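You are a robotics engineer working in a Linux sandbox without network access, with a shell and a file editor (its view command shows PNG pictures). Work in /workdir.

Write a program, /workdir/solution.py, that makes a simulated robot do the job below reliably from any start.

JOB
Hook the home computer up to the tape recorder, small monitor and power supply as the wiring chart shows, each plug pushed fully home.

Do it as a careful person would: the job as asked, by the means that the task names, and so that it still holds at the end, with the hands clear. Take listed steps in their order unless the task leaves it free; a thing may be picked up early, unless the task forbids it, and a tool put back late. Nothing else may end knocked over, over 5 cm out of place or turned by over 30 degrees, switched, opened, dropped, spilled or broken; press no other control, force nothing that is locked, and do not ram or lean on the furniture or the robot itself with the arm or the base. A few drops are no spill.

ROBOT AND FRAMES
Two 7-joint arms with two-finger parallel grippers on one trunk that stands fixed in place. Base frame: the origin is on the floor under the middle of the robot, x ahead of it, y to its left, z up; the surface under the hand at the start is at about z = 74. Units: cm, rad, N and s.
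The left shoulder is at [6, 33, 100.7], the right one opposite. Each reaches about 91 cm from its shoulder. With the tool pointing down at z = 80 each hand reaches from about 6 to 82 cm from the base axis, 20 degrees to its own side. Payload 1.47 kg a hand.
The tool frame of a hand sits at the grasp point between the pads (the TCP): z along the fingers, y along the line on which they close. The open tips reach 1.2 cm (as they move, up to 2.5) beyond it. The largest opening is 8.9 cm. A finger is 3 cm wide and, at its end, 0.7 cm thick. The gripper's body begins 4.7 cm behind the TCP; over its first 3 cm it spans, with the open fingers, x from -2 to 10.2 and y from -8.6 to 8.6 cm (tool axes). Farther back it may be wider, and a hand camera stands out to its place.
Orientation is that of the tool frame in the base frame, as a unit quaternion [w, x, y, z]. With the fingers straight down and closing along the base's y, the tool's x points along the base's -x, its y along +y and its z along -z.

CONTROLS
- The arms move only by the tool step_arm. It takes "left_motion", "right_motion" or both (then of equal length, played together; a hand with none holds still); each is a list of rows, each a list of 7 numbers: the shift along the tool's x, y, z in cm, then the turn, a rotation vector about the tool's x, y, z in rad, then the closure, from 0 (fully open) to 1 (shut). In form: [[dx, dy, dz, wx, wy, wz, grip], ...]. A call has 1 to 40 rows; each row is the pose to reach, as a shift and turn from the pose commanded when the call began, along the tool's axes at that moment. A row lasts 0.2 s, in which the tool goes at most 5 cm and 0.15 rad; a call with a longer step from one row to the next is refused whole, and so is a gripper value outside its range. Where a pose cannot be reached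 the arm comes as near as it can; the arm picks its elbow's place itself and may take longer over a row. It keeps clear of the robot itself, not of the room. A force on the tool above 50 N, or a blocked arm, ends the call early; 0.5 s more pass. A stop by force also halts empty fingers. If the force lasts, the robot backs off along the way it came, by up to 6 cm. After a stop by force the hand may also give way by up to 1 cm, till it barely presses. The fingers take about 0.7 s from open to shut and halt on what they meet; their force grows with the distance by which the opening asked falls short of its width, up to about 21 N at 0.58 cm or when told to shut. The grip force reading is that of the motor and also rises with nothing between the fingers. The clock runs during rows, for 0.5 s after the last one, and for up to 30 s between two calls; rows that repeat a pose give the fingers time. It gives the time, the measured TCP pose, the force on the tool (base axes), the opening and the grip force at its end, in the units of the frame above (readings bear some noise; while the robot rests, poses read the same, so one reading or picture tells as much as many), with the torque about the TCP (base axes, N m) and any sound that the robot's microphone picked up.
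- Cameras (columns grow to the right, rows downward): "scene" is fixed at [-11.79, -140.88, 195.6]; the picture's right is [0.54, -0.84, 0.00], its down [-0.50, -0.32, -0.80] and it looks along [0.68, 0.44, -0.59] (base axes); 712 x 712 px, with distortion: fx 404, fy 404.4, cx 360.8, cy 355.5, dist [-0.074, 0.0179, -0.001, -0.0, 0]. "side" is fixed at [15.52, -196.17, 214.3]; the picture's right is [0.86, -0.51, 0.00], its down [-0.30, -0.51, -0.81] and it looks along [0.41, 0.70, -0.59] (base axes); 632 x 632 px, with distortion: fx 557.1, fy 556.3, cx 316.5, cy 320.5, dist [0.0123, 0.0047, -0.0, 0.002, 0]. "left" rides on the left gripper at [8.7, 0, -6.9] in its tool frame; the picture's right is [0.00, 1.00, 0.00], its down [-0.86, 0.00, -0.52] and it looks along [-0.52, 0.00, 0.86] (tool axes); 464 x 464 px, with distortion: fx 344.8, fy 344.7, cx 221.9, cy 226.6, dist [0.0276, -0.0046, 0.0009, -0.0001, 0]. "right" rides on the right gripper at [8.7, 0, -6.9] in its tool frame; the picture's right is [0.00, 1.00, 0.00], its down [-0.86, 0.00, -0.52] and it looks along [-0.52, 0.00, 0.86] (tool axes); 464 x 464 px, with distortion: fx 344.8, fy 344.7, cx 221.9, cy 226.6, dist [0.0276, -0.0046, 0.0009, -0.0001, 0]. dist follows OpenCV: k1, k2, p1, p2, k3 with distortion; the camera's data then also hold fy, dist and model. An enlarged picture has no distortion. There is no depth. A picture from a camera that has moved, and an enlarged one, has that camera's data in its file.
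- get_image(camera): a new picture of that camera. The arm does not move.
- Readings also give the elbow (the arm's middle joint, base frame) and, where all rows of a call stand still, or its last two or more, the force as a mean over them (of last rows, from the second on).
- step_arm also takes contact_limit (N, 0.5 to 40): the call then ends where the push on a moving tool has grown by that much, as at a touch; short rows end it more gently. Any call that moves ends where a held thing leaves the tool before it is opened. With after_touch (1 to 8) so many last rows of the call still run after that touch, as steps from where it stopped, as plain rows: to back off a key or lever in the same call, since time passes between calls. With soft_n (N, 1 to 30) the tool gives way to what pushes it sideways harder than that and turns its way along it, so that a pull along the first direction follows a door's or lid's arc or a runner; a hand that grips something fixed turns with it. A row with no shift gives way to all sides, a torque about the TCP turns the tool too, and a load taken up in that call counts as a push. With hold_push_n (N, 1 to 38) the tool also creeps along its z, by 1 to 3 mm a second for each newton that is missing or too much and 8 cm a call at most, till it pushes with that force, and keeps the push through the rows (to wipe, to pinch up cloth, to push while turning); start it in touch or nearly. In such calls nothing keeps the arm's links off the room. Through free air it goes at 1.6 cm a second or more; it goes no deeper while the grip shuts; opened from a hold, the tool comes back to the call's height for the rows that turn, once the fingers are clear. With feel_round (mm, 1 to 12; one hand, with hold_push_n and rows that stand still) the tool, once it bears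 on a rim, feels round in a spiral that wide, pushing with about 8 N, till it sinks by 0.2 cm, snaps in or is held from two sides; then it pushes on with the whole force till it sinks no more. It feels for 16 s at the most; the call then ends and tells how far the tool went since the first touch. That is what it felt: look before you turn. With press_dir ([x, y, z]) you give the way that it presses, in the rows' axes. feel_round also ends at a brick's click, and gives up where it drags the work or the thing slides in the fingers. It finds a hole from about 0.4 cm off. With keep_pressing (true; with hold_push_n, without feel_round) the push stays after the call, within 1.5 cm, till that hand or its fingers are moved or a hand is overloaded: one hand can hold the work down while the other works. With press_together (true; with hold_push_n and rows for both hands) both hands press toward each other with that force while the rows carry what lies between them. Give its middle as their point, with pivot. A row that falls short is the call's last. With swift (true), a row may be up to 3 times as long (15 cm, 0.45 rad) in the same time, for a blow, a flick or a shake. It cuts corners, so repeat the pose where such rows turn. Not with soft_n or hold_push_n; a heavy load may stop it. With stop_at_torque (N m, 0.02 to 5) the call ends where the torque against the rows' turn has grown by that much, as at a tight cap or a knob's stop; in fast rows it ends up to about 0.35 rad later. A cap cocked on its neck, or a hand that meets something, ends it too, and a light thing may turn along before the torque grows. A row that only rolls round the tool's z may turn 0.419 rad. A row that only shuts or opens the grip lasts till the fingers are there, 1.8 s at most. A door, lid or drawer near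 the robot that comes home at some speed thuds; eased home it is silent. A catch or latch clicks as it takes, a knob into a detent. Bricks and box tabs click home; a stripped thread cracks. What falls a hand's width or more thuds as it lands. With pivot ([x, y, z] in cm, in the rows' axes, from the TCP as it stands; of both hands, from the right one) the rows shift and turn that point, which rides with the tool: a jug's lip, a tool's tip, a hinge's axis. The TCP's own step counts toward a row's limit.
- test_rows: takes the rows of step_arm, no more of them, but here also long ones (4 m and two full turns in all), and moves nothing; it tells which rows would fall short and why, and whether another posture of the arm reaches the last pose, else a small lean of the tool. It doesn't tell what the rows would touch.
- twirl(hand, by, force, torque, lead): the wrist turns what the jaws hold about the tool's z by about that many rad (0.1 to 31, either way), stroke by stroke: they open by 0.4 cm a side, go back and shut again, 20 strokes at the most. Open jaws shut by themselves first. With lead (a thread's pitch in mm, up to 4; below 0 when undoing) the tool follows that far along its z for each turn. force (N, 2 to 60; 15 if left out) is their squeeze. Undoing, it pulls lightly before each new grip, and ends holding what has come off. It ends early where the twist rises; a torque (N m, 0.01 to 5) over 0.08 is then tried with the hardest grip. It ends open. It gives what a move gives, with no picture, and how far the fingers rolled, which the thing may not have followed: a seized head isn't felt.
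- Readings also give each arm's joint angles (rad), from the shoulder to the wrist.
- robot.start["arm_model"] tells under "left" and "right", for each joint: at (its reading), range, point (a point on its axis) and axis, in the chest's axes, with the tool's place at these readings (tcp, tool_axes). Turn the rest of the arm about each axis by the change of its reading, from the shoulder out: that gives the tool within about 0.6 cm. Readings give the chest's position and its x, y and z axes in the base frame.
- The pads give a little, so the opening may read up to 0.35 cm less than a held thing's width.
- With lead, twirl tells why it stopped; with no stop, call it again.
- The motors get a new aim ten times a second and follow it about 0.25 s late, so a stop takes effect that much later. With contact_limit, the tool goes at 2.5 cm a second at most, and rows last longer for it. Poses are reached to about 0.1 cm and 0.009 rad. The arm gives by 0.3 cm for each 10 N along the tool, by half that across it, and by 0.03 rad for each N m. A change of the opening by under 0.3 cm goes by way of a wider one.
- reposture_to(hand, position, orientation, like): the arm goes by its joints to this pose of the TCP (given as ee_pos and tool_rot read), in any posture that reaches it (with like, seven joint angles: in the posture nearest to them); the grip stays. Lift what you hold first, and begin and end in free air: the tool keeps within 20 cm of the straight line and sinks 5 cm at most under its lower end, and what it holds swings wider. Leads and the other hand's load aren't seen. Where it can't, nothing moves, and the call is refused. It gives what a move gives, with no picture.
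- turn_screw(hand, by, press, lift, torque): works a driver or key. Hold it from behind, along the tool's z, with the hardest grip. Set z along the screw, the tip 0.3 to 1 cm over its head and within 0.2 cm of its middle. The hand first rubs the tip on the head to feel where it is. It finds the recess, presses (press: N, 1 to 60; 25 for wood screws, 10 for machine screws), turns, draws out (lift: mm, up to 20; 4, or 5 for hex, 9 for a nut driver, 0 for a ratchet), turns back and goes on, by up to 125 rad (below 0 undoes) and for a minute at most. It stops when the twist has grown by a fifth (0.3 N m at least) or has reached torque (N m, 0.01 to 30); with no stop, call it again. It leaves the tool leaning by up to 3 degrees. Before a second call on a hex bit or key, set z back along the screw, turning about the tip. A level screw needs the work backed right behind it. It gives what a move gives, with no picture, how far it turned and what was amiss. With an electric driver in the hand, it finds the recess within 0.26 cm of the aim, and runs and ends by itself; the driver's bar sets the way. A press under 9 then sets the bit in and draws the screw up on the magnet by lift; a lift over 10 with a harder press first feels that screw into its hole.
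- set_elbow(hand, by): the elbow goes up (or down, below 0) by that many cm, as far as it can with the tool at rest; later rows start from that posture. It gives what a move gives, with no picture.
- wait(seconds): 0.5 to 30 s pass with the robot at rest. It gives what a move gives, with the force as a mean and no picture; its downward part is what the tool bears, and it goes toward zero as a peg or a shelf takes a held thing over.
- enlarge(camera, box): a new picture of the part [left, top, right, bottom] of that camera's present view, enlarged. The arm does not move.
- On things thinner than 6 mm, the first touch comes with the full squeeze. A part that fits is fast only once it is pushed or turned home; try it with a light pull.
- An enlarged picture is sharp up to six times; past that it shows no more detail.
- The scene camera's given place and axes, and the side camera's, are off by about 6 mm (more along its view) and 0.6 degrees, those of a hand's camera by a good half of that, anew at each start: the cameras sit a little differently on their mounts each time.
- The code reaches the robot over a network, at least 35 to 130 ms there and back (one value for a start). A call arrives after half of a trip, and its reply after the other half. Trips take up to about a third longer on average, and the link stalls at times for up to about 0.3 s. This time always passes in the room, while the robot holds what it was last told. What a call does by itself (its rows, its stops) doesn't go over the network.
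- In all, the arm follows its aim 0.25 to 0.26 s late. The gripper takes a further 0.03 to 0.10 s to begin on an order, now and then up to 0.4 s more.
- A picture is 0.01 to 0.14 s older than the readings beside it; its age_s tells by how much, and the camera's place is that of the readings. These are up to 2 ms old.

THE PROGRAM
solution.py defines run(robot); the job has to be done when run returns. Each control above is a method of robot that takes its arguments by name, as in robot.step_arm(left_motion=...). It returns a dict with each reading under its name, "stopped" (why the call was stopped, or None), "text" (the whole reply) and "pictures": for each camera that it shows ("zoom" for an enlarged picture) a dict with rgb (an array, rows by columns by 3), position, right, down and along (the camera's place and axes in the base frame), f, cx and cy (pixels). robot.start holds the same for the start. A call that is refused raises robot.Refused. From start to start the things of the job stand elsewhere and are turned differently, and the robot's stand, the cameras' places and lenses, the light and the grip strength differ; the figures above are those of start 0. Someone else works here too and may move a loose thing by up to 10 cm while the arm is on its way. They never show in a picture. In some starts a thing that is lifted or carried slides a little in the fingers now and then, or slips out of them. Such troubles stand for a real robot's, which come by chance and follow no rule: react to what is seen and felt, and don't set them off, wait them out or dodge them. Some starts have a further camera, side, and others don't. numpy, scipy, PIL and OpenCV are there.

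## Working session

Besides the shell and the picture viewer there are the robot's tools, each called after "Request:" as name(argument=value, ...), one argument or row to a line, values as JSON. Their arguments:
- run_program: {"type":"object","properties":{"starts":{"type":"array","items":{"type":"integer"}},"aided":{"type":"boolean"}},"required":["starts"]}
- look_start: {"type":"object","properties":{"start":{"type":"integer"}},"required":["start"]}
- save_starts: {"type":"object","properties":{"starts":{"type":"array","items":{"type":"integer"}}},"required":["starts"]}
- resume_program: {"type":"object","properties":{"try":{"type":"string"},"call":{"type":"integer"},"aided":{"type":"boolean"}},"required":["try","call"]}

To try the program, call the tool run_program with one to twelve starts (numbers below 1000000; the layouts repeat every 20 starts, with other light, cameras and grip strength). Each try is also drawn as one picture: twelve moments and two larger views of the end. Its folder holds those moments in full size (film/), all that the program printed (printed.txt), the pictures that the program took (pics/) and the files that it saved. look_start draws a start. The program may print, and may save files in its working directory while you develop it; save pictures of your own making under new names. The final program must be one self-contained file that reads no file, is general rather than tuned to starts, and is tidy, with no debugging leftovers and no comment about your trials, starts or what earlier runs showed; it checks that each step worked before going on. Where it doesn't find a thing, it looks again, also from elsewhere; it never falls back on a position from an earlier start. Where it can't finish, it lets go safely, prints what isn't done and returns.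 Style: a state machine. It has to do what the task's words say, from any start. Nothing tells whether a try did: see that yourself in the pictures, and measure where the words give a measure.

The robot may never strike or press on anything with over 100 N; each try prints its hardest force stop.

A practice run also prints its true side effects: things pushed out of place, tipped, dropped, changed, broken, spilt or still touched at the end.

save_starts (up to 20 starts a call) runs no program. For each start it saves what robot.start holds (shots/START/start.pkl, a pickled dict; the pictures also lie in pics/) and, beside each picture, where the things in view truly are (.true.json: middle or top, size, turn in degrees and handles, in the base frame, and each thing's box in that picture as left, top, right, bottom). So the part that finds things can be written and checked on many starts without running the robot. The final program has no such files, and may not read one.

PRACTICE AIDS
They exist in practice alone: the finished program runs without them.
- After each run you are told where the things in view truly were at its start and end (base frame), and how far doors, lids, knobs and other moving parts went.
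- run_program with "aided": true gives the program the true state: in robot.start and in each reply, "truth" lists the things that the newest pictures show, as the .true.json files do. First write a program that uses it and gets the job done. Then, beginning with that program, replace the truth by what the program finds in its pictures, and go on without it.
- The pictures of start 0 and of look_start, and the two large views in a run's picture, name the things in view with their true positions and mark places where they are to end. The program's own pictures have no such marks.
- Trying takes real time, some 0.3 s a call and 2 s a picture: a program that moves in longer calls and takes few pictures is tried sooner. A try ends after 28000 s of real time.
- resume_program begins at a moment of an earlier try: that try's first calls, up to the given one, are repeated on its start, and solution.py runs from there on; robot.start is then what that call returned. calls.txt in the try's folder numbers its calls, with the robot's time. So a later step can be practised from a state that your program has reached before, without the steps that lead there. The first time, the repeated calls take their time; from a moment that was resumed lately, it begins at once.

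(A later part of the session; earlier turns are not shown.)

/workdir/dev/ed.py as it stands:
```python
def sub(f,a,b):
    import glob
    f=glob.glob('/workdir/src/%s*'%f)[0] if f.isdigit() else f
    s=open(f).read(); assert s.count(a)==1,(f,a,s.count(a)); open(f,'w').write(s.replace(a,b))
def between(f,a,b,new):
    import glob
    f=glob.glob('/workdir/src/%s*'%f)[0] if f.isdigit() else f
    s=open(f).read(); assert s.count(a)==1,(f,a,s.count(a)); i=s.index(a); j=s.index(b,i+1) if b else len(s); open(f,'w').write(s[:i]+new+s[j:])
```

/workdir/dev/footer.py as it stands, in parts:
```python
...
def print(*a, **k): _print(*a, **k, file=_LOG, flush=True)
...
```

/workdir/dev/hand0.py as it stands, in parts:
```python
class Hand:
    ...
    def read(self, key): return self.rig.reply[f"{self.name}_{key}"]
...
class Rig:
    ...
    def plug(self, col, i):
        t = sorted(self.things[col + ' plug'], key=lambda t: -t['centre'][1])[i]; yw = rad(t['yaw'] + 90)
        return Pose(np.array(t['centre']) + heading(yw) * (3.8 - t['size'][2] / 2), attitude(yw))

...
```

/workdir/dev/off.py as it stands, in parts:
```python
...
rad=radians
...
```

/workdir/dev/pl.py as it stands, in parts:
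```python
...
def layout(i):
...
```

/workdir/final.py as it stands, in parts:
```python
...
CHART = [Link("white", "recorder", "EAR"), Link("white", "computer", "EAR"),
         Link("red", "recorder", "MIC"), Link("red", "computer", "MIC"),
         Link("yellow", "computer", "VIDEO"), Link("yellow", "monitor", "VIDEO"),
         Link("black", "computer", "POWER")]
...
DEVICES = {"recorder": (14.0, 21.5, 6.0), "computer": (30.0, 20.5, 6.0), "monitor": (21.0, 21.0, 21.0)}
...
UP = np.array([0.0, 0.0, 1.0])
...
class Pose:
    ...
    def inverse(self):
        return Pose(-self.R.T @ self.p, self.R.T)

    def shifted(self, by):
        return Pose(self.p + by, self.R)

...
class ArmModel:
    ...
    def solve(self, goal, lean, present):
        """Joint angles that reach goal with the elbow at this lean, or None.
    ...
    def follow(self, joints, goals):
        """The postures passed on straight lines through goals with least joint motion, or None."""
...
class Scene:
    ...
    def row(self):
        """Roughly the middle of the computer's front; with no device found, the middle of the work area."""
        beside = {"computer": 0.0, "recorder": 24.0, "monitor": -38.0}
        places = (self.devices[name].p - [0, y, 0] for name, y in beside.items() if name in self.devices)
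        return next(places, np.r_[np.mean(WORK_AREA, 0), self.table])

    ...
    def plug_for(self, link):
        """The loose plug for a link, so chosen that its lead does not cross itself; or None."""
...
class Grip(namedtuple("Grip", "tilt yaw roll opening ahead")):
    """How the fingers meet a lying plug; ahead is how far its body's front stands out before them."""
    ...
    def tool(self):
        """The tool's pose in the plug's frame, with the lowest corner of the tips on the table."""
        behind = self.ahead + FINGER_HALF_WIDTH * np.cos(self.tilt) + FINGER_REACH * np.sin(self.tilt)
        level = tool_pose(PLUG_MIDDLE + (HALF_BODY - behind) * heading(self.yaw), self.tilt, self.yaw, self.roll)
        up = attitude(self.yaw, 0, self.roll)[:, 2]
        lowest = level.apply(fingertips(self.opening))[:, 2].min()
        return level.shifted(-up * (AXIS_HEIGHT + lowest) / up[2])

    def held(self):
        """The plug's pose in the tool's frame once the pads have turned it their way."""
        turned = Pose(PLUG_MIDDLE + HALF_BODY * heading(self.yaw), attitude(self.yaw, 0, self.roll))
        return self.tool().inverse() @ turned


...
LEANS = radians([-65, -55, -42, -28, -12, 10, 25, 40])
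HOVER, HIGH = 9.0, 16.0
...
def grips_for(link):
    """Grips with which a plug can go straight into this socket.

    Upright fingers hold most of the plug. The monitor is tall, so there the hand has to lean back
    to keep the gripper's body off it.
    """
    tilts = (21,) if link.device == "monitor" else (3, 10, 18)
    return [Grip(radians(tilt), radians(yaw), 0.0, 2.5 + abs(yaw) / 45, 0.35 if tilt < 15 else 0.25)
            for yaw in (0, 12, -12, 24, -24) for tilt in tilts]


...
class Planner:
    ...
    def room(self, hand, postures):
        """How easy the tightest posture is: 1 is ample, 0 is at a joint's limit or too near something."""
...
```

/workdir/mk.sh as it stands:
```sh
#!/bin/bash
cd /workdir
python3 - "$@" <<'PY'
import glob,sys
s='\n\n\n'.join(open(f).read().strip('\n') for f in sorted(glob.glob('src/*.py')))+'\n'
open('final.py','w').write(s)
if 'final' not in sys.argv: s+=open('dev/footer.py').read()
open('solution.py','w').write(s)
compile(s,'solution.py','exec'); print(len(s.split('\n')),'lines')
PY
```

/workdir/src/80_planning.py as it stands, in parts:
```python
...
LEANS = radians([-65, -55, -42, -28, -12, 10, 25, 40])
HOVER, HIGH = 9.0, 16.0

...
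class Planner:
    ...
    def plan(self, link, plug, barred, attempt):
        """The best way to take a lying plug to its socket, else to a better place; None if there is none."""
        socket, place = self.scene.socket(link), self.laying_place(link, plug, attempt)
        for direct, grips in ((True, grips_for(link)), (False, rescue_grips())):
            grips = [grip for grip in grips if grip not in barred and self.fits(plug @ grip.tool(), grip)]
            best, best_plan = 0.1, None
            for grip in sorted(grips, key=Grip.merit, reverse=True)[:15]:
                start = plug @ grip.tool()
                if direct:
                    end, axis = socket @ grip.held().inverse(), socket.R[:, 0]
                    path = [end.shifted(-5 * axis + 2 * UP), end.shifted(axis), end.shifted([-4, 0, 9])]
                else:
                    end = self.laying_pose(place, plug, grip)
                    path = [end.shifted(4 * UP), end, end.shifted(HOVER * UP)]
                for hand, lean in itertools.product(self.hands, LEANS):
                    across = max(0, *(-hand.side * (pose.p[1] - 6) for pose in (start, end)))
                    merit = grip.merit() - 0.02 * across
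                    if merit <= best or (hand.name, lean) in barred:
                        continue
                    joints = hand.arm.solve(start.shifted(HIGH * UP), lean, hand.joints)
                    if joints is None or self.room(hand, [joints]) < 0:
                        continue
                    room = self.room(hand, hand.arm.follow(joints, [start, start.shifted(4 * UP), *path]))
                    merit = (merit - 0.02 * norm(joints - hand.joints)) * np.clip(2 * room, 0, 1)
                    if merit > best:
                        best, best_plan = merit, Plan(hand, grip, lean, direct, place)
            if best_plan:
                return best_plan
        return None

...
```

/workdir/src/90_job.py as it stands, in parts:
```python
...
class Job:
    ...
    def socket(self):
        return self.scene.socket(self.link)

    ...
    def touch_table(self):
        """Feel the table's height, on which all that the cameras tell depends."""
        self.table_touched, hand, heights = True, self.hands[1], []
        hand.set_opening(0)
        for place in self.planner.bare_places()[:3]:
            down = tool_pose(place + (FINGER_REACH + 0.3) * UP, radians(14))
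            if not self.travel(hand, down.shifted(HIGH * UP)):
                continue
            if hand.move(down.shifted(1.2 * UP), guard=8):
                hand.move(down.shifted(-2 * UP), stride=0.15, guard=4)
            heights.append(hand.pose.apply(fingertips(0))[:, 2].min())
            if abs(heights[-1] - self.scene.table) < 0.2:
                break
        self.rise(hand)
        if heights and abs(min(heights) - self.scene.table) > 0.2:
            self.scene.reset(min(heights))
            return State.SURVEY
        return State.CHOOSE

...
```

Request:
run_program(
  starts=[183,180,167,142,152,145],
  aided=true,
)

```text
start 183: the program ran to its end; ended at 629 s after 327 calls; force stops 0; side effects: none; picture: runs/015_start183/film.png
truly, at the start (base frame, cm): white lead middle [52.1, 24.9, 74.3]; white plug middle [58.8, 32.4, 74.6], turned -78.0 degrees; white plug middle [61.3, 20.6, 74.6], turned -78.0 degrees; red lead middle [41.9, 21.5, 74.2]; red plug middle [47.9, 35.3, 74.6], turned -74.0 degrees; red plug middle [54.3, 12.6, 74.6], turned -74.0 degrees; yellow lead middle [46.5, -9.5, 74.3]; yellow plug middle [53.5, 7.4, 74.6], turned -80.0 degrees; yellow plug middle [58.9, -23.1, 74.6], turned -80.0 degrees; black lead middle [57.4, -8.0, 74.4]; black plug middle [61.4, 0.5, 74.6], turned -90.0 degrees
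truly, at the end (base frame, cm): white lead middle [59.1, 25.6, 75.8]; white plug middle [66.2, 31.4, 77.0], turned -88.0 degrees; white plug middle [68.2, 20.5, 77.0], turned -92.0 degrees; red lead middle [57.7, 25.3, 75.4]; red plug middle [66.0, 37.4, 77.0], turned -89.0 degrees; red plug middle [67.9, 13.5, 77.0], turned -92.0 degrees; yellow lead middle [57.2, -7.4, 75.3]; yellow plug middle [67.5, 6.6, 77.0], turned -92.0 degrees; yellow plug middle [67.1, -22.3, 76.9], turned -90.0 degrees; black lead middle [59.6, -7.7, 74.9]; black plug middle [67.2, -0.5, 76.9], turned -92.0 degrees; tape recorder middle [78.0, 34.7, 77.3], turned -88.0 degrees; power supply middle [80.5, -11.5, 78.5], turned -90.0 degrees; home computer middle [79.3, 9.6, 77.5], turned -92.0 degrees; small monitor middle [78.8, -28.5, 84.5], turned -90.0 degrees
home 7 attempts 13 calls 327

start 180: the program ran to its end; ended at 521 s after 304 calls; force stops 0; side effects: none; picture: runs/015_start180/film.png
truly, at the start (base frame, cm): white lead middle [50.6, 25.8, 74.3]; white plug middle [59.2, 31.2, 74.6], turned -91.0 degrees; white plug middle [58.4, 20.8, 74.6], turned -82.0 degrees; red lead middle [49.3, 28.8, 74.3]; red plug middle [62.3, 36.9, 74.6], turned -105.0 degrees; red plug middle [55.0, 16.0, 74.6], turned -98.0 degrees; yellow lead middle [45.0, -6.0, 74.3]; yellow plug middle [58.0, 6.9, 74.6], turned -102.0 degrees; yellow plug middle [51.3, -23.3, 74.6], turned -102.0 degrees; black lead middle [57.4, -8.0, 74.4]; black plug middle [61.4, 0.5, 74.6], turned -90.0 degrees; small monitor middle [75.7, -30.1, 84.5], turned -100.0 degrees; power supply middle [80.5, -11.5, 78.5], turned -90.0 degrees; tape recorder middle [79.3, 34.5, 77.3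], turned -90.0 degrees
truly, at the end (base frame, cm): white lead middle [59.7, 25.8, 76.1]; white plug middle [67.4, 31.5, 77.0], turned -90.0 degrees; white plug middle [68.3, 20.5, 77.0], turned -90.0 degrees; red lead middle [58.6, 25.4, 75.4]; red plug middle [67.4, 37.5, 77.0], turned -90.0 degrees; red plug middle [68.3, 13.5, 77.0], turned -90.0 degrees; yellow lead middle [56.2, -6.8, 75.2]; yellow plug middle [68.1, 6.5, 77.0], turned -90.0 degrees; yellow plug middle [65.2, -22.1, 77.0], turned -99.0 degrees; black lead middle [60.0, -7.5, 75.0]; black plug middle [68.1, -0.5, 77.0], turned -90.0 degrees; tape recorder middle [79.3, 34.5, 77.3], turned -90.0 degrees; power supply middle [80.5, -11.5, 78.5], turned -90.0 degrees; small monitor middle [75.7, -30.1, 84.5], turned -100.0 degrees; home computer middle [79.8, 10.0, 77.5], turned -90.0 degrees
home 7 attempts 11 calls 304

start 167: the program ran to its end; ended at 445 s after 264 calls; force stops 1, the hardest at 50 N; side effects: none; picture: runs/015_start167/film.png
truly, at the start (base frame, cm): white lead middle [33.1, 17.5, 74.4]; white plug middle [40.5, 24.3, 74.6], turned -85.0 degrees; white plug middle [41.8, 12.3, 74.6], turned -84.0 degrees; red lead middle [31.5, 28.5, 74.3]; red plug middle [41.8, 39.6, 74.6], turned -94.0 degrees; red plug middle [40.2, 16.1, 74.6], turned -93.0 degrees; yellow lead middle [23.7, -7.9, 74.3]; yellow plug middle [32.0, 8.4, 74.6], turned -84.0 degrees; yellow plug middle [35.0, -22.4, 74.6], turned -84.0 degrees; black lead middle [34.8, -8.3, 74.4]; black plug middle [38.7, 0.1, 74.6], turned -90.0 degrees; power supply middle [57.9, -11.8, 78.5], turned -90.0 degrees; small monitor middle [57.7, -29.7, 84.5], turned -96.0 degrees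; tape recorder middle [59.3, 34.5, 77.3], turned -90.0 degrees; home computer middle [59.7, 9.7, 77.5], turned -90.0 degrees
truly, at the end (base frame, cm): white lead middle [39.7, 25.7, 76.1]; white plug middle [47.3, 31.5, 77.0], turned -90.0 degrees; white plug middle [48.3, 20.2, 77.0], turned -90.0 degrees; red lead middle [38.7, 25.3, 75.4]; red plug middle [47.4, 37.5, 77.0], turned -90.0 degrees; red plug middle [48.3, 13.2, 77.0], turned -90.0 degrees; yellow lead middle [37.0, -7.3, 75.4]; yellow plug middle [48.1, 6.2, 77.0], turned -90.0 degrees; yellow plug middle [46.7, -22.2, 77.0], turned -96.0 degrees; black lead middle [38.5, -7.5, 74.9]; black plug middle [48.1, -0.8, 77.0], turned -91.0 degrees; power supply middle [57.9, -11.8, 78.5], turned -90.0 degrees; tape recorder middle [59.3, 34.5, 77.3], turned -90.0 degrees; small monitor middle [57.7, -29.7, 84.5], turned -96.0 degrees; home computer middle [59.8, 9.7, 77.5], turned -90.0 degrees
home 7 attempts 8 calls 264

start 142: the program ran to its end; ended at 468 s after 278 calls; force stops 0; side effects: none; picture: runs/015_start142/film.png
truly, at the start (base frame, cm): white lead middle [30.2, 29.8, 74.4]; white plug middle [39.5, 33.4, 74.6], turned -105.0 degrees; white plug middle [36.8, 22.4, 74.6], turned -103.0 degrees; red lead middle [30.3, 29.7, 74.4]; red plug middle [40.0, 41.0, 74.6], turned -92.0 degrees; red plug middle [39.5, 18.7, 74.6], turned -82.0 degrees; yellow lead middle [25.1, -7.1, 74.3]; yellow plug middle [37.9, 6.0, 74.6], turned -102.0 degrees; yellow plug middle [31.6, -24.3, 74.6], turned -102.0 degrees; black lead middle [37.4, -8.0, 74.4]; black plug middle [41.4, 0.5, 74.6], turned -90.0 degrees; small monitor middle [55.3, -28.2, 84.5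], turned -88.0 degrees; power supply middle [60.5, -11.5, 78.5], turned -90.0 degrees; tape recorder middle [59.3, 34.5, 77.3], turned -90.0 degrees; home computer middle [59.8, 10.0, 77.5], turned -90.0 degrees
truly, at the end (base frame, cm): white lead middle [39.8, 26.0, 75.6]; white plug middle [47.3, 31.5, 77.0], turned -90.0 degrees; white plug middle [48.3, 20.5, 77.0], turned -90.0 degrees; red lead middle [38.8, 25.0, 75.5]; red plug middle [47.3, 37.5, 77.0], turned -90.0 degrees; red plug middle [48.3, 13.5, 77.0], turned -90.0 degrees; yellow lead middle [35.6, -7.3, 75.2]; yellow plug middle [48.1, 6.5, 77.0], turned -90.0 degrees; yellow plug middle [43.3, -22.4, 76.9], turned -90.0 degrees; black lead middle [40.0, -7.4, 75.0]; black plug middle [48.1, -0.4, 76.9], turned -92.0 degrees; tape recorder middle [59.3, 34.5, 77.3], turned -90.0 degrees; power supply middle [60.5, -11.5, 78.5], turned -90.0 degrees; small monitor middle [55.3, -28.2, 84.5], turned -88.0 degrees; home computer middle [59.8, 10.0, 77.5], turned -90.0 degrees
home 7 attempts 9 calls 278

start 152: the program ran to its end; ended at 409 s after 250 calls; force stops 0; side effects: none; picture: runs/015_start152/film.png
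truly, at the start (base frame, cm): white lead middle [33.5, 25.9, 74.3]; white plug middle [41.3, 32.3, 74.6], turned -87.0 degrees; white plug middle [41.9, 20.3, 74.6], turned -87.0 degrees; red lead middle [28.9, 33.1, 74.3]; red plug middle [42.6, 39.3, 74.6], turned -116.0 degrees; red plug middle [32.3, 18.3, 74.6], turned -116.0 degrees; yellow lead middle [31.3, -7.3, 74.3]; yellow plug middle [43.3, 6.5, 74.6], turned -99.0 degrees; yellow plug middle [38.7, -24.2, 74.6], turned -99.0 degrees; black lead middle [37.4, -8.0, 74.4]; black plug middle [41.4, 0.5, 74.6], turned -90.0 degrees; power supply middle [60.5, -11.5, 78.5], turned -90.0 degrees; small monitor middle [55.1, -27.6, 84.5], turned -90.0 degrees; home computer middle [59.8, 10.0, 77.5], turned -90.0 degrees; tape recorder middle [59.0, 33.8, 77.3], turned -89.0 degrees
truly, at the end (base frame, cm): white lead middle [39.6, 25.4, 76.0]; white plug middle [47.3, 30.7, 77.0], turned -90.0 degrees; white plug middle [48.3, 20.5, 77.0], turned -90.0 degrees; red lead middle [38.4, 25.0, 75.4]; red plug middle [47.3, 36.7, 77.0], turned -89.0 degrees; red plug middle [48.3, 13.5, 77.0], turned -90.0 degrees; yellow lead middle [35.4, -6.8, 75.2]; yellow plug middle [48.1, 6.5, 77.0], turned -90.0 degrees; yellow plug middle [43.4, -21.5, 77.0], turned -89.0 degrees; black lead middle [40.0, -7.6, 74.9]; black plug middle [48.1, -0.5, 76.9], turned -90.0 degrees; tape recorder middle [59.2, 33.8, 77.3], turned -89.0 degrees; small monitor middle [55.1, -27.6, 84.5], turned -90.0 degrees; power supply middle [60.5, -11.5, 78.5], turned -90.0 degrees; home computer middle [59.8, 10.0, 77.5], turned -90.0 degrees
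home 7 attempts 7 calls 250

start 145: the program ran to its end; ended at 458 s after 246 calls; force stops 0; side effects: none; picture: runs/015_start145/film.png
truly, at the start (base frame, cm): white lead middle [49.3, 30.8, 74.3]; white plug middle [58.4, 35.0, 74.6], turned -102.0 degrees; white plug middle [56.0, 23.3, 74.6], turned -102.0 degrees; red lead middle [44.8, 31.8, 74.3]; red plug middle [57.7, 39.6, 74.6], turned -109.0 degrees; red plug middle [49.9, 17.4, 74.6], turned -109.0 degrees; yellow lead middle [43.9, -8.6, 74.3]; yellow plug middle [49.3, 8.9, 74.6], turned -75.0 degrees; yellow plug middle [57.4, -21.0, 74.6], turned -75.0 degrees; black lead middle [54.2, -6.8, 74.4]; black plug middle [58.5, 1.5, 74.6], turned -93.0 degrees
truly, at the end (base frame, cm): white lead middle [59.4, 25.4, 76.0]; white plug middle [66.8, 30.9, 77.0], turned -90.0 degrees; white plug middle [68.3, 20.5, 77.0], turned -90.0 degrees; red lead middle [58.2, 25.2, 75.4]; red plug middle [66.8, 36.9, 77.0], turned -91.0 degrees; red plug middle [68.3, 13.5, 77.0], turned -90.0 degrees; yellow lead middle [57.3, -7.7, 75.3]; yellow plug middle [68.1, 6.5, 77.0], turned -89.0 degrees; yellow plug middle [67.1, -22.3, 76.9], turned -90.0 degrees; black lead middle [58.1, -6.5, 74.8]; black plug middle [68.1, -0.5, 76.8], turned -90.0 degrees; power supply middle [77.1, -11.4, 78.5], turned -93.0 degrees; tape recorder middle [78.8, 33.8, 77.3], turned -90.0 degrees; small monitor middle [78.8, -28.5, 84.5], turned -90.0 degrees; home computer middle [79.8, 10.0, 77.5], turned -90.0 degrees
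home 7 attempts 8 calls 246
```

```bash
cd /workdir && python3 dev/seq.py '015*'; grep -m1 -B6 -A3 'passed its limit' runs/015_start167/log.txt | grep -v plugs | sed "s/\['head pan[^]]*\]'\]//" | cut -c1-210; grep -h 'TRUE gap' runs/015_start145/log.txt | tail -1; grep -h -c 'r 10 .*stopped\|l 10 .*stopped' runs/015*/log.txt
```

```text
015_start142 ST.++
  red/com/MIC@84:a.+
  red/com/MIC@121:agcL.agciPrvOK.+++F.Z All plugs are home. END calls 278 rt 993
015_start145 ST.++++++
  bla/com/POW@196:a(ref).agciPrvOK.F.Z All plugs are home. END calls 246 rt 952
015_start152 ST.+++++++F.Z All plugs are home. END calls 250 rt 857
015_start167 ST.++++++
  bla/com/POW@206:agc(drop)L.agciPrvOK.F.Z All plugs are home. END calls 264 rt 910
015_start180 ST.
  red/rec/MIC@17:a.
  whi/rec/EAR@22:S.agciPrvOK.
  whi/com/EAR@59:S.agciPrvOK.+
  red/com/MIC@127:agL.agciPrvOK.+
  yel/mon/VID@207:a.S.agciPrvOK.
  bla/com/POW@254:a(ref).agciPrvOK.F.Z All plugs are home. END calls 304 rt 1056
015_start183 ST.+++
  red/com/MIC@115:a.agciPrvOK.+
  yel/mon/VID@180:a.agcL.ag(hold-0.7/-0.51)L.S.agciPrvOK.
  bla/com/POW@260:a(ref).agci(hold14.7/-0.09)L.agciPrvOK.F.Z All plugs are home. END calls 327 rt 1255
TOUCH_TABLE None call 12 t 30 rt 76
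   #13 step r 4 p [ 31.99 -25.28  99.98] F [-0.2 -0.3 -0.2] w 0.00/23  
   #14 repo r [ 0.5 -0.6 -0.4  2.7 -0.3  0.7 -2.7] p [ 40.69 -27.67  92.72] F [ 0.1 -0.2  0.4] w 0.00/23  
   #15 step r 5 p [ 40.75 -27.67  77.91] F [-0.2  0.   0.7] w 0.00/22  
   #16 step r 22 p [ 40.66 -27.75  76.73] F [-1.   0.6 -0.4] w 0.00/0 stopped in row 11 (right hand): the force on the tool passed its limit at 50 N (the readings are from after the stop) ['head pan, tilt: [0.2
   #17 step r 8 p [ 37.63 -27.74  90.02] F [-0.2  0.8 -0.1] w 0.00/0  ['head pan, tilt: [0.213, 1.049]', 'stops so far: 1, the hardest at 50 N']
FAKE /workdir/runs/015_start167 None
CHOOSE None call 17 t 52 rt 100
   TRUE gap [array([-0.06,  0.  , -0.08])] home True
1
1
0
0
0
0
```

```bash
cd /workdir && grep -h -o 'passed its limit at [0-9]* N' runs/*/log.txt runs/*/printed.txt 2>/dev/null | sort | uniq -c; grep -l 'passed its limit' runs/*/log.txt runs/*/printed.txt | tr '\n' ' '; echo; for f in runs/01[1-5]*/log.txt; do grep -A5 '^TOUCH_TABLE' $f | grep ' 22 p\| 21 p' | sed 's/.* p \[ *[^ ]* *[^ ]* *\([0-9.]*\) *\] F \[\(.*\)\] w.*stopped in row \([0-9]*\).*/\1 r\3/' | cut -c1-12; done | sort | uniq -c | tr '\n' ';'; echo; awk '/^APPROACH black/{f=1} f' runs/015_start167/log.txt | grep -v 'plugs\|track\|repo' | sed "s/\['head pan.*//" | cut -c1-150 | head -16; grep -B3 -A4 '^LAY_DOWN' runs/015_start142/log.txt | sed "s/\['head pan.*//" | cut -c1-150
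```

```text
      2 passed its limit at 50 N
runs/013_start152/log.txt runs/015_start167/log.txt 
      2 76.7 r11;      2 76.71 r11;      2 76.72 r10;      8 76.72 r11;      2 76.72 r12;      5 76.73 r11;      5 76.73 r12;      1 76.73 r13;      1 76.74 r10;      6 76.74 r11;      1 76.74 r12;      1 76.75 r11;
APPROACH black/computer/POWER call 206 t 352 rt 710
   #207 step r 5 p [ 41.94 -22.08  89.94] F [0.  0.  0.1] w 2.52/0  
   #209 step r 4 p [37.78  0.19 85.73] F [-0.3  0.5  0.7] w 2.52/0  
GRASP black/computer/POWER call 210 t 362 rt 721
   #211 step r 4 p [38.06  0.14 79.24] F [ 0.3 -0.1 -0.3] w 2.52/0  
   v054   refit 0.2s [40.13  0.19 74.6 ] 0.2 (err [0.03 0.09 0.  ] 0.2) m 0.48 shift [-0.05  0.02  0.  ] pitch 0.0 roll 0
   #213 step r 10 p [37.85  0.16 76.76] F [ 1.1 -0.2 -0.1] w 2.52/0  
   #214 step r 4 p [37.93  0.18 76.96] F [-0.4 -0.1  4.5] w 1.39/28  
   v055   refit 1.5s [40.31  0.14 74.58] -1.6 (err [ 0.11  0.1  -0.12] 0.4) m 0.39 shift [ 0.19 -0.06 -0.01] pitch 0.1 roll 14
   held [40.17  0.14 74.69] -1.6 (err [-0.04  0.09 -0.01] 0.4)
CARRY black/computer/POWER call 215 t 372 rt 736
   #216 step r 11 p [37.82  0.17 80.72] F [ 0.  -1.  -0.6] w 0.00/22 stopped in row 5 (right hand): the held thing left the tool 
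LAY_DOWN black/computer/POWER call 216 t 376 rt 746
   #217 step r 4 p [37.8   0.18 80.72] F [ 1.  -0.6  0.4] w 2.48/0  
   #218 step r 6 p [34.85  0.23 90.  ] F [-0.5 -0.6 -0.3] w 2.48/0  
CHOOSE black/computer/POWER call 219 t 380 rt 753
   held [48.15 14.68 74.62] -2.3 (err [0.05 0.02 0.02] -0.3)
CARRY red/computer/MIC call 131 t 229 rt 482
   #132 step l 11 p [46.24 14.69 76.7 ] F [-0.7  0.  -1.1] w 1.42/28 stopped in row 1 (left hand): the force on the tool changed by as much as was ask
LAY_DOWN red/computer/MIC call 132 t 232 rt 487
   #133 step l 16 p [39.77 13.44 77.32] F [ 0.4 -0.2 -0.2] w 1.42/28  
   #134 step l 3 p [39.66 13.46 76.67] F [-1.2 -0.8 -0.2] w 1.42/27  
   #135 step l 4 p [39.65 13.46 76.67] F [-0.6 -0.1  0.3] w 3.07/0  
   #136 step l 8 p [36.66 13.49 89.93] F [0.5 0.4 0.2] w 3.07/0  
```

```bash
cd /workdir && python3 - <<'E'
import glob,re,collections
C=collections.defaultdict(collections.Counter)
for f in sorted(glob.glob('runs/01[1-5]*/log.txt')):
    if '014_start163' in f: continue
    for part in re.split(r'\nCHOOSE ',open(f).read()):
        m=re.search(r"plan \S+ \('(\w+)', array\(\[\s*(\S+?)\.,\s*(\S+?)\.,.*(True|False)\)",part)
        if not m or m[4]=='False' or '\nGRASP' not in part: continue
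        link=re.search(r'GRASP (\S+)',part)[1].split('/')
        out='drop' if 'left the tool' in part else 'reseat' if 'RESEAT' in part else 'ok' if '\nThe ' in part else 'lay' 
        C[(int(m[2]),abs(int(m[3])),'black' if link[0]=='black' else 'other')][out]+=1
for k in sorted(C): print(k,dict(C[k]))
E
```

```text
(3, 0, 'black') {'ok': 27, 'lay': 4, 'drop': 1}
(3, 0, 'other') {'ok': 138, 'reseat': 2, 'lay': 3}
(3, 12, 'black') {'lay': 1}
(3, 12, 'other') {'ok': 8}
(3, 24, 'black') {'ok': 1}
(3, 24, 'other') {'ok': 1, 'lay': 1}
(10, 0, 'black') {'ok': 7, 'lay': 6, 'drop': 2}
(10, 0, 'other') {'lay': 2}
(10, 12, 'other') {'ok': 5}
(18, 0, 'other') {'ok': 19, 'lay': 1}
(18, 12, 'other') {'ok': 2}
(21, 0, 'other') {'ok': 34, 'lay': 4}
(21, 12, 'other') {'lay': 2, 'ok': 1}
```

```bash
cd /workdir && export OMP_NUM_THREADS=1 OPENBLAS_NUM_THREADS=1; cat dev/t12.py; grep -l "array(\[10" runs/01[1-5]*/log.txt | cut -c6-17 | tr '\n' ' '
```

```text
exec(open('dev/pl.py').read())
nm=lambda l:l.colour[0]+l.device[0]
for i in range(20):
    sc,hands,pl=layout(i); row=[]; sc.trust=dict.fromkeys(DEVICES,1)
    while len(sc.filled)<7:
        link=min([l for l in CHART if l not in sc.filled],key=lambda l:(l.label=='POWER',sc.empty_links(l.colour).index(l),int(10*sc.overhang(l))))
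        plug=sc.plug_for(link); oh=int(10*sc.overhang(link)); p=plug and pl.plan(link,plug,set(),1)
        if plug: sc.forget_plug(link.colour,plug)
        if p is None: row.append(nm(link)+' NONE'); sc.filled.add(link); continue
        g=p.grip; h=p.hand; S=sc.socket(link); start=plug@g.tool(); end=S@g.held().inverse()
        Q=h.arm.follow(h.arm.solve(start.shifted(HIGH*UP),p.lean,h.joints),[start,start.shifted(4*UP),end.shifted(-5*S.R[:,0]+2*UP),end.shifted(S.R[:,0]),end.shifted([-4,0,9])] if p.direct else [start])
        row.append(nm(link)+('!%d'%oh if oh else '')+' %s%s t%d y%d r%d %.1f'%('' if p.direct else '*',h.name[0],*np.degrees(g[:3]).round(),pl.room(h,Q))); h.joints=Q[-1]; sc.filled.add(link)
    print('%2d'%i,'|'.join('%-17s'%r.replace(' y0','').replace(' r0','') for r in row))
011_start103 011_start105 011_start107 011_start110 011_start111 011_start112 012_start120 013_start142 013_start145 013_start152 014_start163 014_start166 014_start167 015_start142 015_start145 015_start152 015_start167 015_start180 
```

```bash
cd /workdir && export OMP_NUM_THREADS=1 OPENBLAS_NUM_THREADS=1; cat > dev/t13.py <<'E'
exec(open('dev/pl.py').read())
link=CHART[-1]
for i in range(20):
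    sc,hands,pl=layout(i); sc.trust=dict.fromkeys(DEVICES,1); sc.filled=set(CHART[:-1]); plug=sc.plug_for(link); S=sc.socket(link); row=[]
    for t in (3,6,10,18):
        g=Grip(rad(t),0,0,2.5,.35 if t<15 else .25); start=plug@g.tool(); end=S@g.held().inverse(); best=(-9,'')
        for h in hands:
            for lean in LEANS:
                q=h.arm.solve(start.shifted(HIGH*UP),lean,h.joints)
                if q is None: continue
                Q=h.arm.follow(q,[start,start.shifted(4*UP),end.shifted(-5*S.R[:,0]+2*UP),end.shifted(S.R[:,0]),end.shifted([-4,0,9])])
                best=max(best,(pl.room(h,Q),h.name[0]+'%d'%np.degrees(lean)))
        row.append('%d:%.2f %-4s'%(t,*best))
    print('%2d'%i,'x%.0f'%plug.p[0],' '.join(row))
E
python3 dev/t13.py
```

```text
 0 x63 3:0.49 r-12 6:0.56 l-12 10:0.61 l-12 18:0.68 l-12
 1 x51 3:0.64 l-12 6:0.66 l-12 10:0.71 l-12 18:0.92 l-12
 2 x43 3:0.40 r10  6:0.48 l-12 10:0.67 l-12 18:0.81 l10 
 3 x63 3:0.51 l-12 6:0.55 l-12 10:0.59 l-12 18:0.66 l-12
 4 x53 3:1.00 l25  6:1.00 l10  10:1.00 l10  18:1.00 r10 
 5 x60 3:0.49 r-12 6:0.59 l-12 10:0.65 l-12 18:0.82 l-12
 6 x63 3:0.55 l-12 6:0.59 l-12 10:0.64 l-12 18:0.75 l-12
 7 x40 3:0.42 l-12 6:0.68 r10  10:1.00 l-12 18:1.00 r10 
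 8 x41 3:0.43 r-42 6:0.56 r-42 10:1.00 l-12 18:1.00 r10 
 9 x60 3:0.60 l-12 6:0.64 l-12 10:0.69 l-12 18:0.77 l-12
10 x62 3:0.54 l-12 6:0.58 l-12 10:0.62 l-12 18:0.69 l-12
11 x63 3:0.53 l-12 6:0.57 l-12 10:0.61 l-12 18:0.69 l-12
12 x43 3:0.41 r10  6:0.48 l-12 10:0.66 l-12 18:0.81 l10 
13 x53 3:0.61 r10  6:0.66 r10  10:0.71 r10  18:0.80 r10 
14 x48 3:0.69 r-55 6:0.72 r-55 10:0.75 r-55 18:0.97 r10 
15 x57 3:0.90 r25  6:0.88 r25  10:0.86 r25  18:0.95 r40 
16 x38 3:1.00 l-12 6:1.00 l-12 10:1.00 l-12 18:1.00 l10 
17 x45 3:0.89 r10  6:0.93 r10  10:1.00 r10  18:1.00 r10 
18 x48 3:0.58 r10  6:0.58 r10  10:0.61 r10  18:0.84 r10 
19 x45 3:0.61 r-55 6:0.66 r-55 10:0.69 r-55 18:0.99 l-12
```

```bash
cd /workdir && export OMP_NUM_THREADS=1 OPENBLAS_NUM_THREADS=1; python3 - <<'E'
exec(open('dev/ed.py').read())
sub('80','else (3, 10, 18)','else (3, 18)')
sub('90','''stride=0.15, guard=4)''','''stride=0.085, guard=4)''')
E
python3 dev/t12.py | sed 's/  */ /g; s/ t3 / /g' | cut -c1-125
```

```text
 0 wr l 0.5 |wc l y-12 0.5 |rr l 1.0 |rc l t18 0.4 |yc r t18 0.7 |ym r t21 1.0 |bc r 0.5 
 1 wr l 1.0 |wc l 0.8 |rr l 1.0 |rc r 0.5 |yc r 0.7 |ym r t21 1.0 |bc r 0.6 
 2 wr l 1.0 |rr l 1.0 |rc l 0.7 |wc l 0.9 |yc r 0.6 |ym r t21 y-12 0.5|bc r y-12 0.5 
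 3 wr l 0.8 |wc l y-12 0.5 |rr l 0.9 |rc l t18 y-24 0.6|yc r t18 0.7 |ym r t21 1.0 |bc r 0.5 
 4 wr l 0.9 |rr *l t0 r8 0.5 |yc r 0.6 |ym r t21 0.7 |rc!2 l 0.6 |wc l 0.5 |bc r 0.8 
 5 wr l 0.6 |wc l 0.5 |rr l 1.0 |rc l t18 0.4 |yc r t18 0.8 |ym r t21 1.0 |bc r 0.5 
 6 wr l 0.6 |wc l 0.6 |rr l 0.7 |rc l t18 y-12 0.4|yc l y12 0.5 |ym r t21 1.0 |bc r 0.5 
 7 wr l 0.9 |rr l 1.0 |yc r 0.7 |ym r t21 0.6 |wc!1 l y-12 0.6|rc l 0.5 |bc r t18 1.0 
 8 wr l 0.7 |wc l y-12 0.7 |rr l 1.0 |yc r 0.7 |rc l 0.5 |ym r t21 0.6 |bc r 0.4 
 9 wr l 0.8 |wc l 0.7 |rr l 0.7 |rc l y-24 0.4 |yc r t18 0.7 |ym r t21 0.7 |bc r 0.5 
10 wr l 0.5 |rr l 0.7 |rc l t18 y-12 0.5|wc l 0.6 |yc r t18 0.6 |ym r t21 1.0 |bc r 0.5 
11 wr l 0.7 |rr l 0.8 |yc r t18 0.8 |rc l t18 y-24 0.5|wc l y-12 0.5 |ym r t21 1.0 |bc r 0.5 
12 wr l 0.7 |rr l 1.0 |rc l 0.5 |wc l 0.7 |yc r 0.7 |ym r t21 0.5 |bc r y-12 0.5 
13 wr l 1.0 |rr l 1.0 |yc l 0.5 |rc l y-12 0.6 |wc l 1.0 |ym r t21 1.0 |bc r 0.6 
14 wr l 0.8 |rr l 1.0 |rc l 0.6 |wc l y-12 0.5 |yc l 0.6 |ym r t21 1.0 |bc r 0.7 
15 wr l 0.8 |wc l y-12 0.6 |rr l 1.0 |rc l 0.9 |yc l 0.6 |ym r t21 1.0 |bc *r t14 r8 1.0 
16 wr l 0.9 |wc l 0.9 |rr l 0.8 |rc l 0.5 |yc l 0.8 |ym r t21 1.0 |bc l 1.0 
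17 wr l 1.0 |wc l 1.0 |rr l 1.0 |rc l 0.7 |yc l 0.6 |ym r t21 1.0 |bc r 0.9 
18 wr l 1.0 |rr l 1.0 |rc l y-12 0.6 |wc l 0.7 |yc l 0.8 |ym r t21 1.0 |bc r 0.6 
19 wr l 1.0 |wc l 0.8 |rr l 1.0 |yc r 0.8 |rc l 0.5 |ym r t21 0.6 |bc r 0.6 
```

```bash
cd /workdir && export OMP_NUM_THREADS=1 OPENBLAS_NUM_THREADS=1; sed -i 's/np.clip(2 \* room, 0, 1)/np.clip(room \/ ENOUGH_ROOM, 0, 1)/; s/^HOVER, HIGH = 9.0, 16.0/HOVER, HIGH = 9.0, 16.0\nENOUGH_ROOM = 0.4/' src/80_planning.py; python3 dev/t12.py | sed 's/  */ /g; s/ t3 / /g; s/|ym r t21 [0-9.]* //' | cut -c1-125
```

```text
 0 wr l 0.5 |wc l y-12 0.5 |rr l 1.0 |rc l t18 0.4 |yc l y12 0.3 |bc r 0.5 
 1 wr l 0.5 |wc l 0.4 |rr l 0.9 |rc r 0.5 |yc r 0.7 |bc r 0.4 
 2 wr l 1.0 |rr l 1.0 |rc l 0.7 |wc l 0.9 |yc r 0.6 |ym r t21 y-12 0.5|bc r 0.4 
 3 wr l 0.5 |wc l y-12 0.4 |rr l 0.9 |rc l y-24 0.3 |yc r t18 0.7 |bc r 0.4 
 4 wr l 0.9 |rr *l t0 r8 0.5 |yc r 0.6 |rc!2 l 0.5 |wc l 0.5 |bc r 0.8 
 5 wr l 0.6 |wc l 0.5 |rr l 1.0 |rc l t18 0.4 |yc r t18 0.8 |bc r 0.4 
 6 wr l 0.6 |wc l 0.6 |rr l 0.7 |rc l t18 y-12 0.4|yc l y12 0.5 |bc r 0.5 
 7 wr l 0.9 |rr l 1.0 |yc r 0.5 |wc!1 l y-12 0.6|rc l 0.5 |bc r 0.4 
 8 wr l 0.7 |wc l y-12 0.5 |rr l 0.6 |yc r 0.4 |rc l 0.5 |bc r 0.4 
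 9 wr l 0.8 |wc l 0.7 |rr l 0.4 |rc l y-24 0.4 |yc l 0.3 |bc r 0.4 
10 wr l 0.5 |rr l 0.7 |rc l y-12 0.3 |wc l 0.6 |yc r t18 0.6 |bc r 0.5 
11 wr l 0.7 |rr l 0.8 |yc r t18 0.8 |rc l y-24 0.3 |wc l y-12 0.5 |bc r 0.4 
12 wr l 0.7 |rr l 1.0 |rc l 0.5 |wc l 0.7 |yc r 0.7 |bc r 0.4 
13 wr l 1.0 |rr l 1.0 |yc l 0.5 |rc l 0.4 |wc l 1.0 |bc r 0.5 
14 wr l 0.8 |rr l 1.0 |rc l 0.6 |wc l y-12 0.5 |yc l 0.6 |bc r 0.7 
15 wr l 0.4 |wc l y-12 0.6 |rr l 1.0 |rc l 0.9 |yc l 0.6 |bc *r t14 r8 1.0 
16 wr l 0.9 |wc l 0.9 |rr l 0.8 |rc l 0.5 |yc l 0.8 |bc l 1.0 
17 wr l 1.0 |wc l 1.0 |rr l 1.0 |rc l 0.7 |yc l 0.6 |bc r 0.5 
18 wr l 1.0 |rr l 1.0 |rc l 0.4 |wc l 0.7 |yc l 0.8 |bc r 0.6 
19 wr l 0.4 |wc l 0.5 |rr l 1.0 |yc r 0.4 |rc l 0.5 |bc r 0.5 
```

```bash
cd /workdir && sed -i 's/^ENOUGH_ROOM = 0.4/ENOUGH_ROOM = 0.45/' src/80_planning.py && ./mk.sh && rm -f runs/01[0-2]*/v*.pkl
```

```text
1699 lines
```

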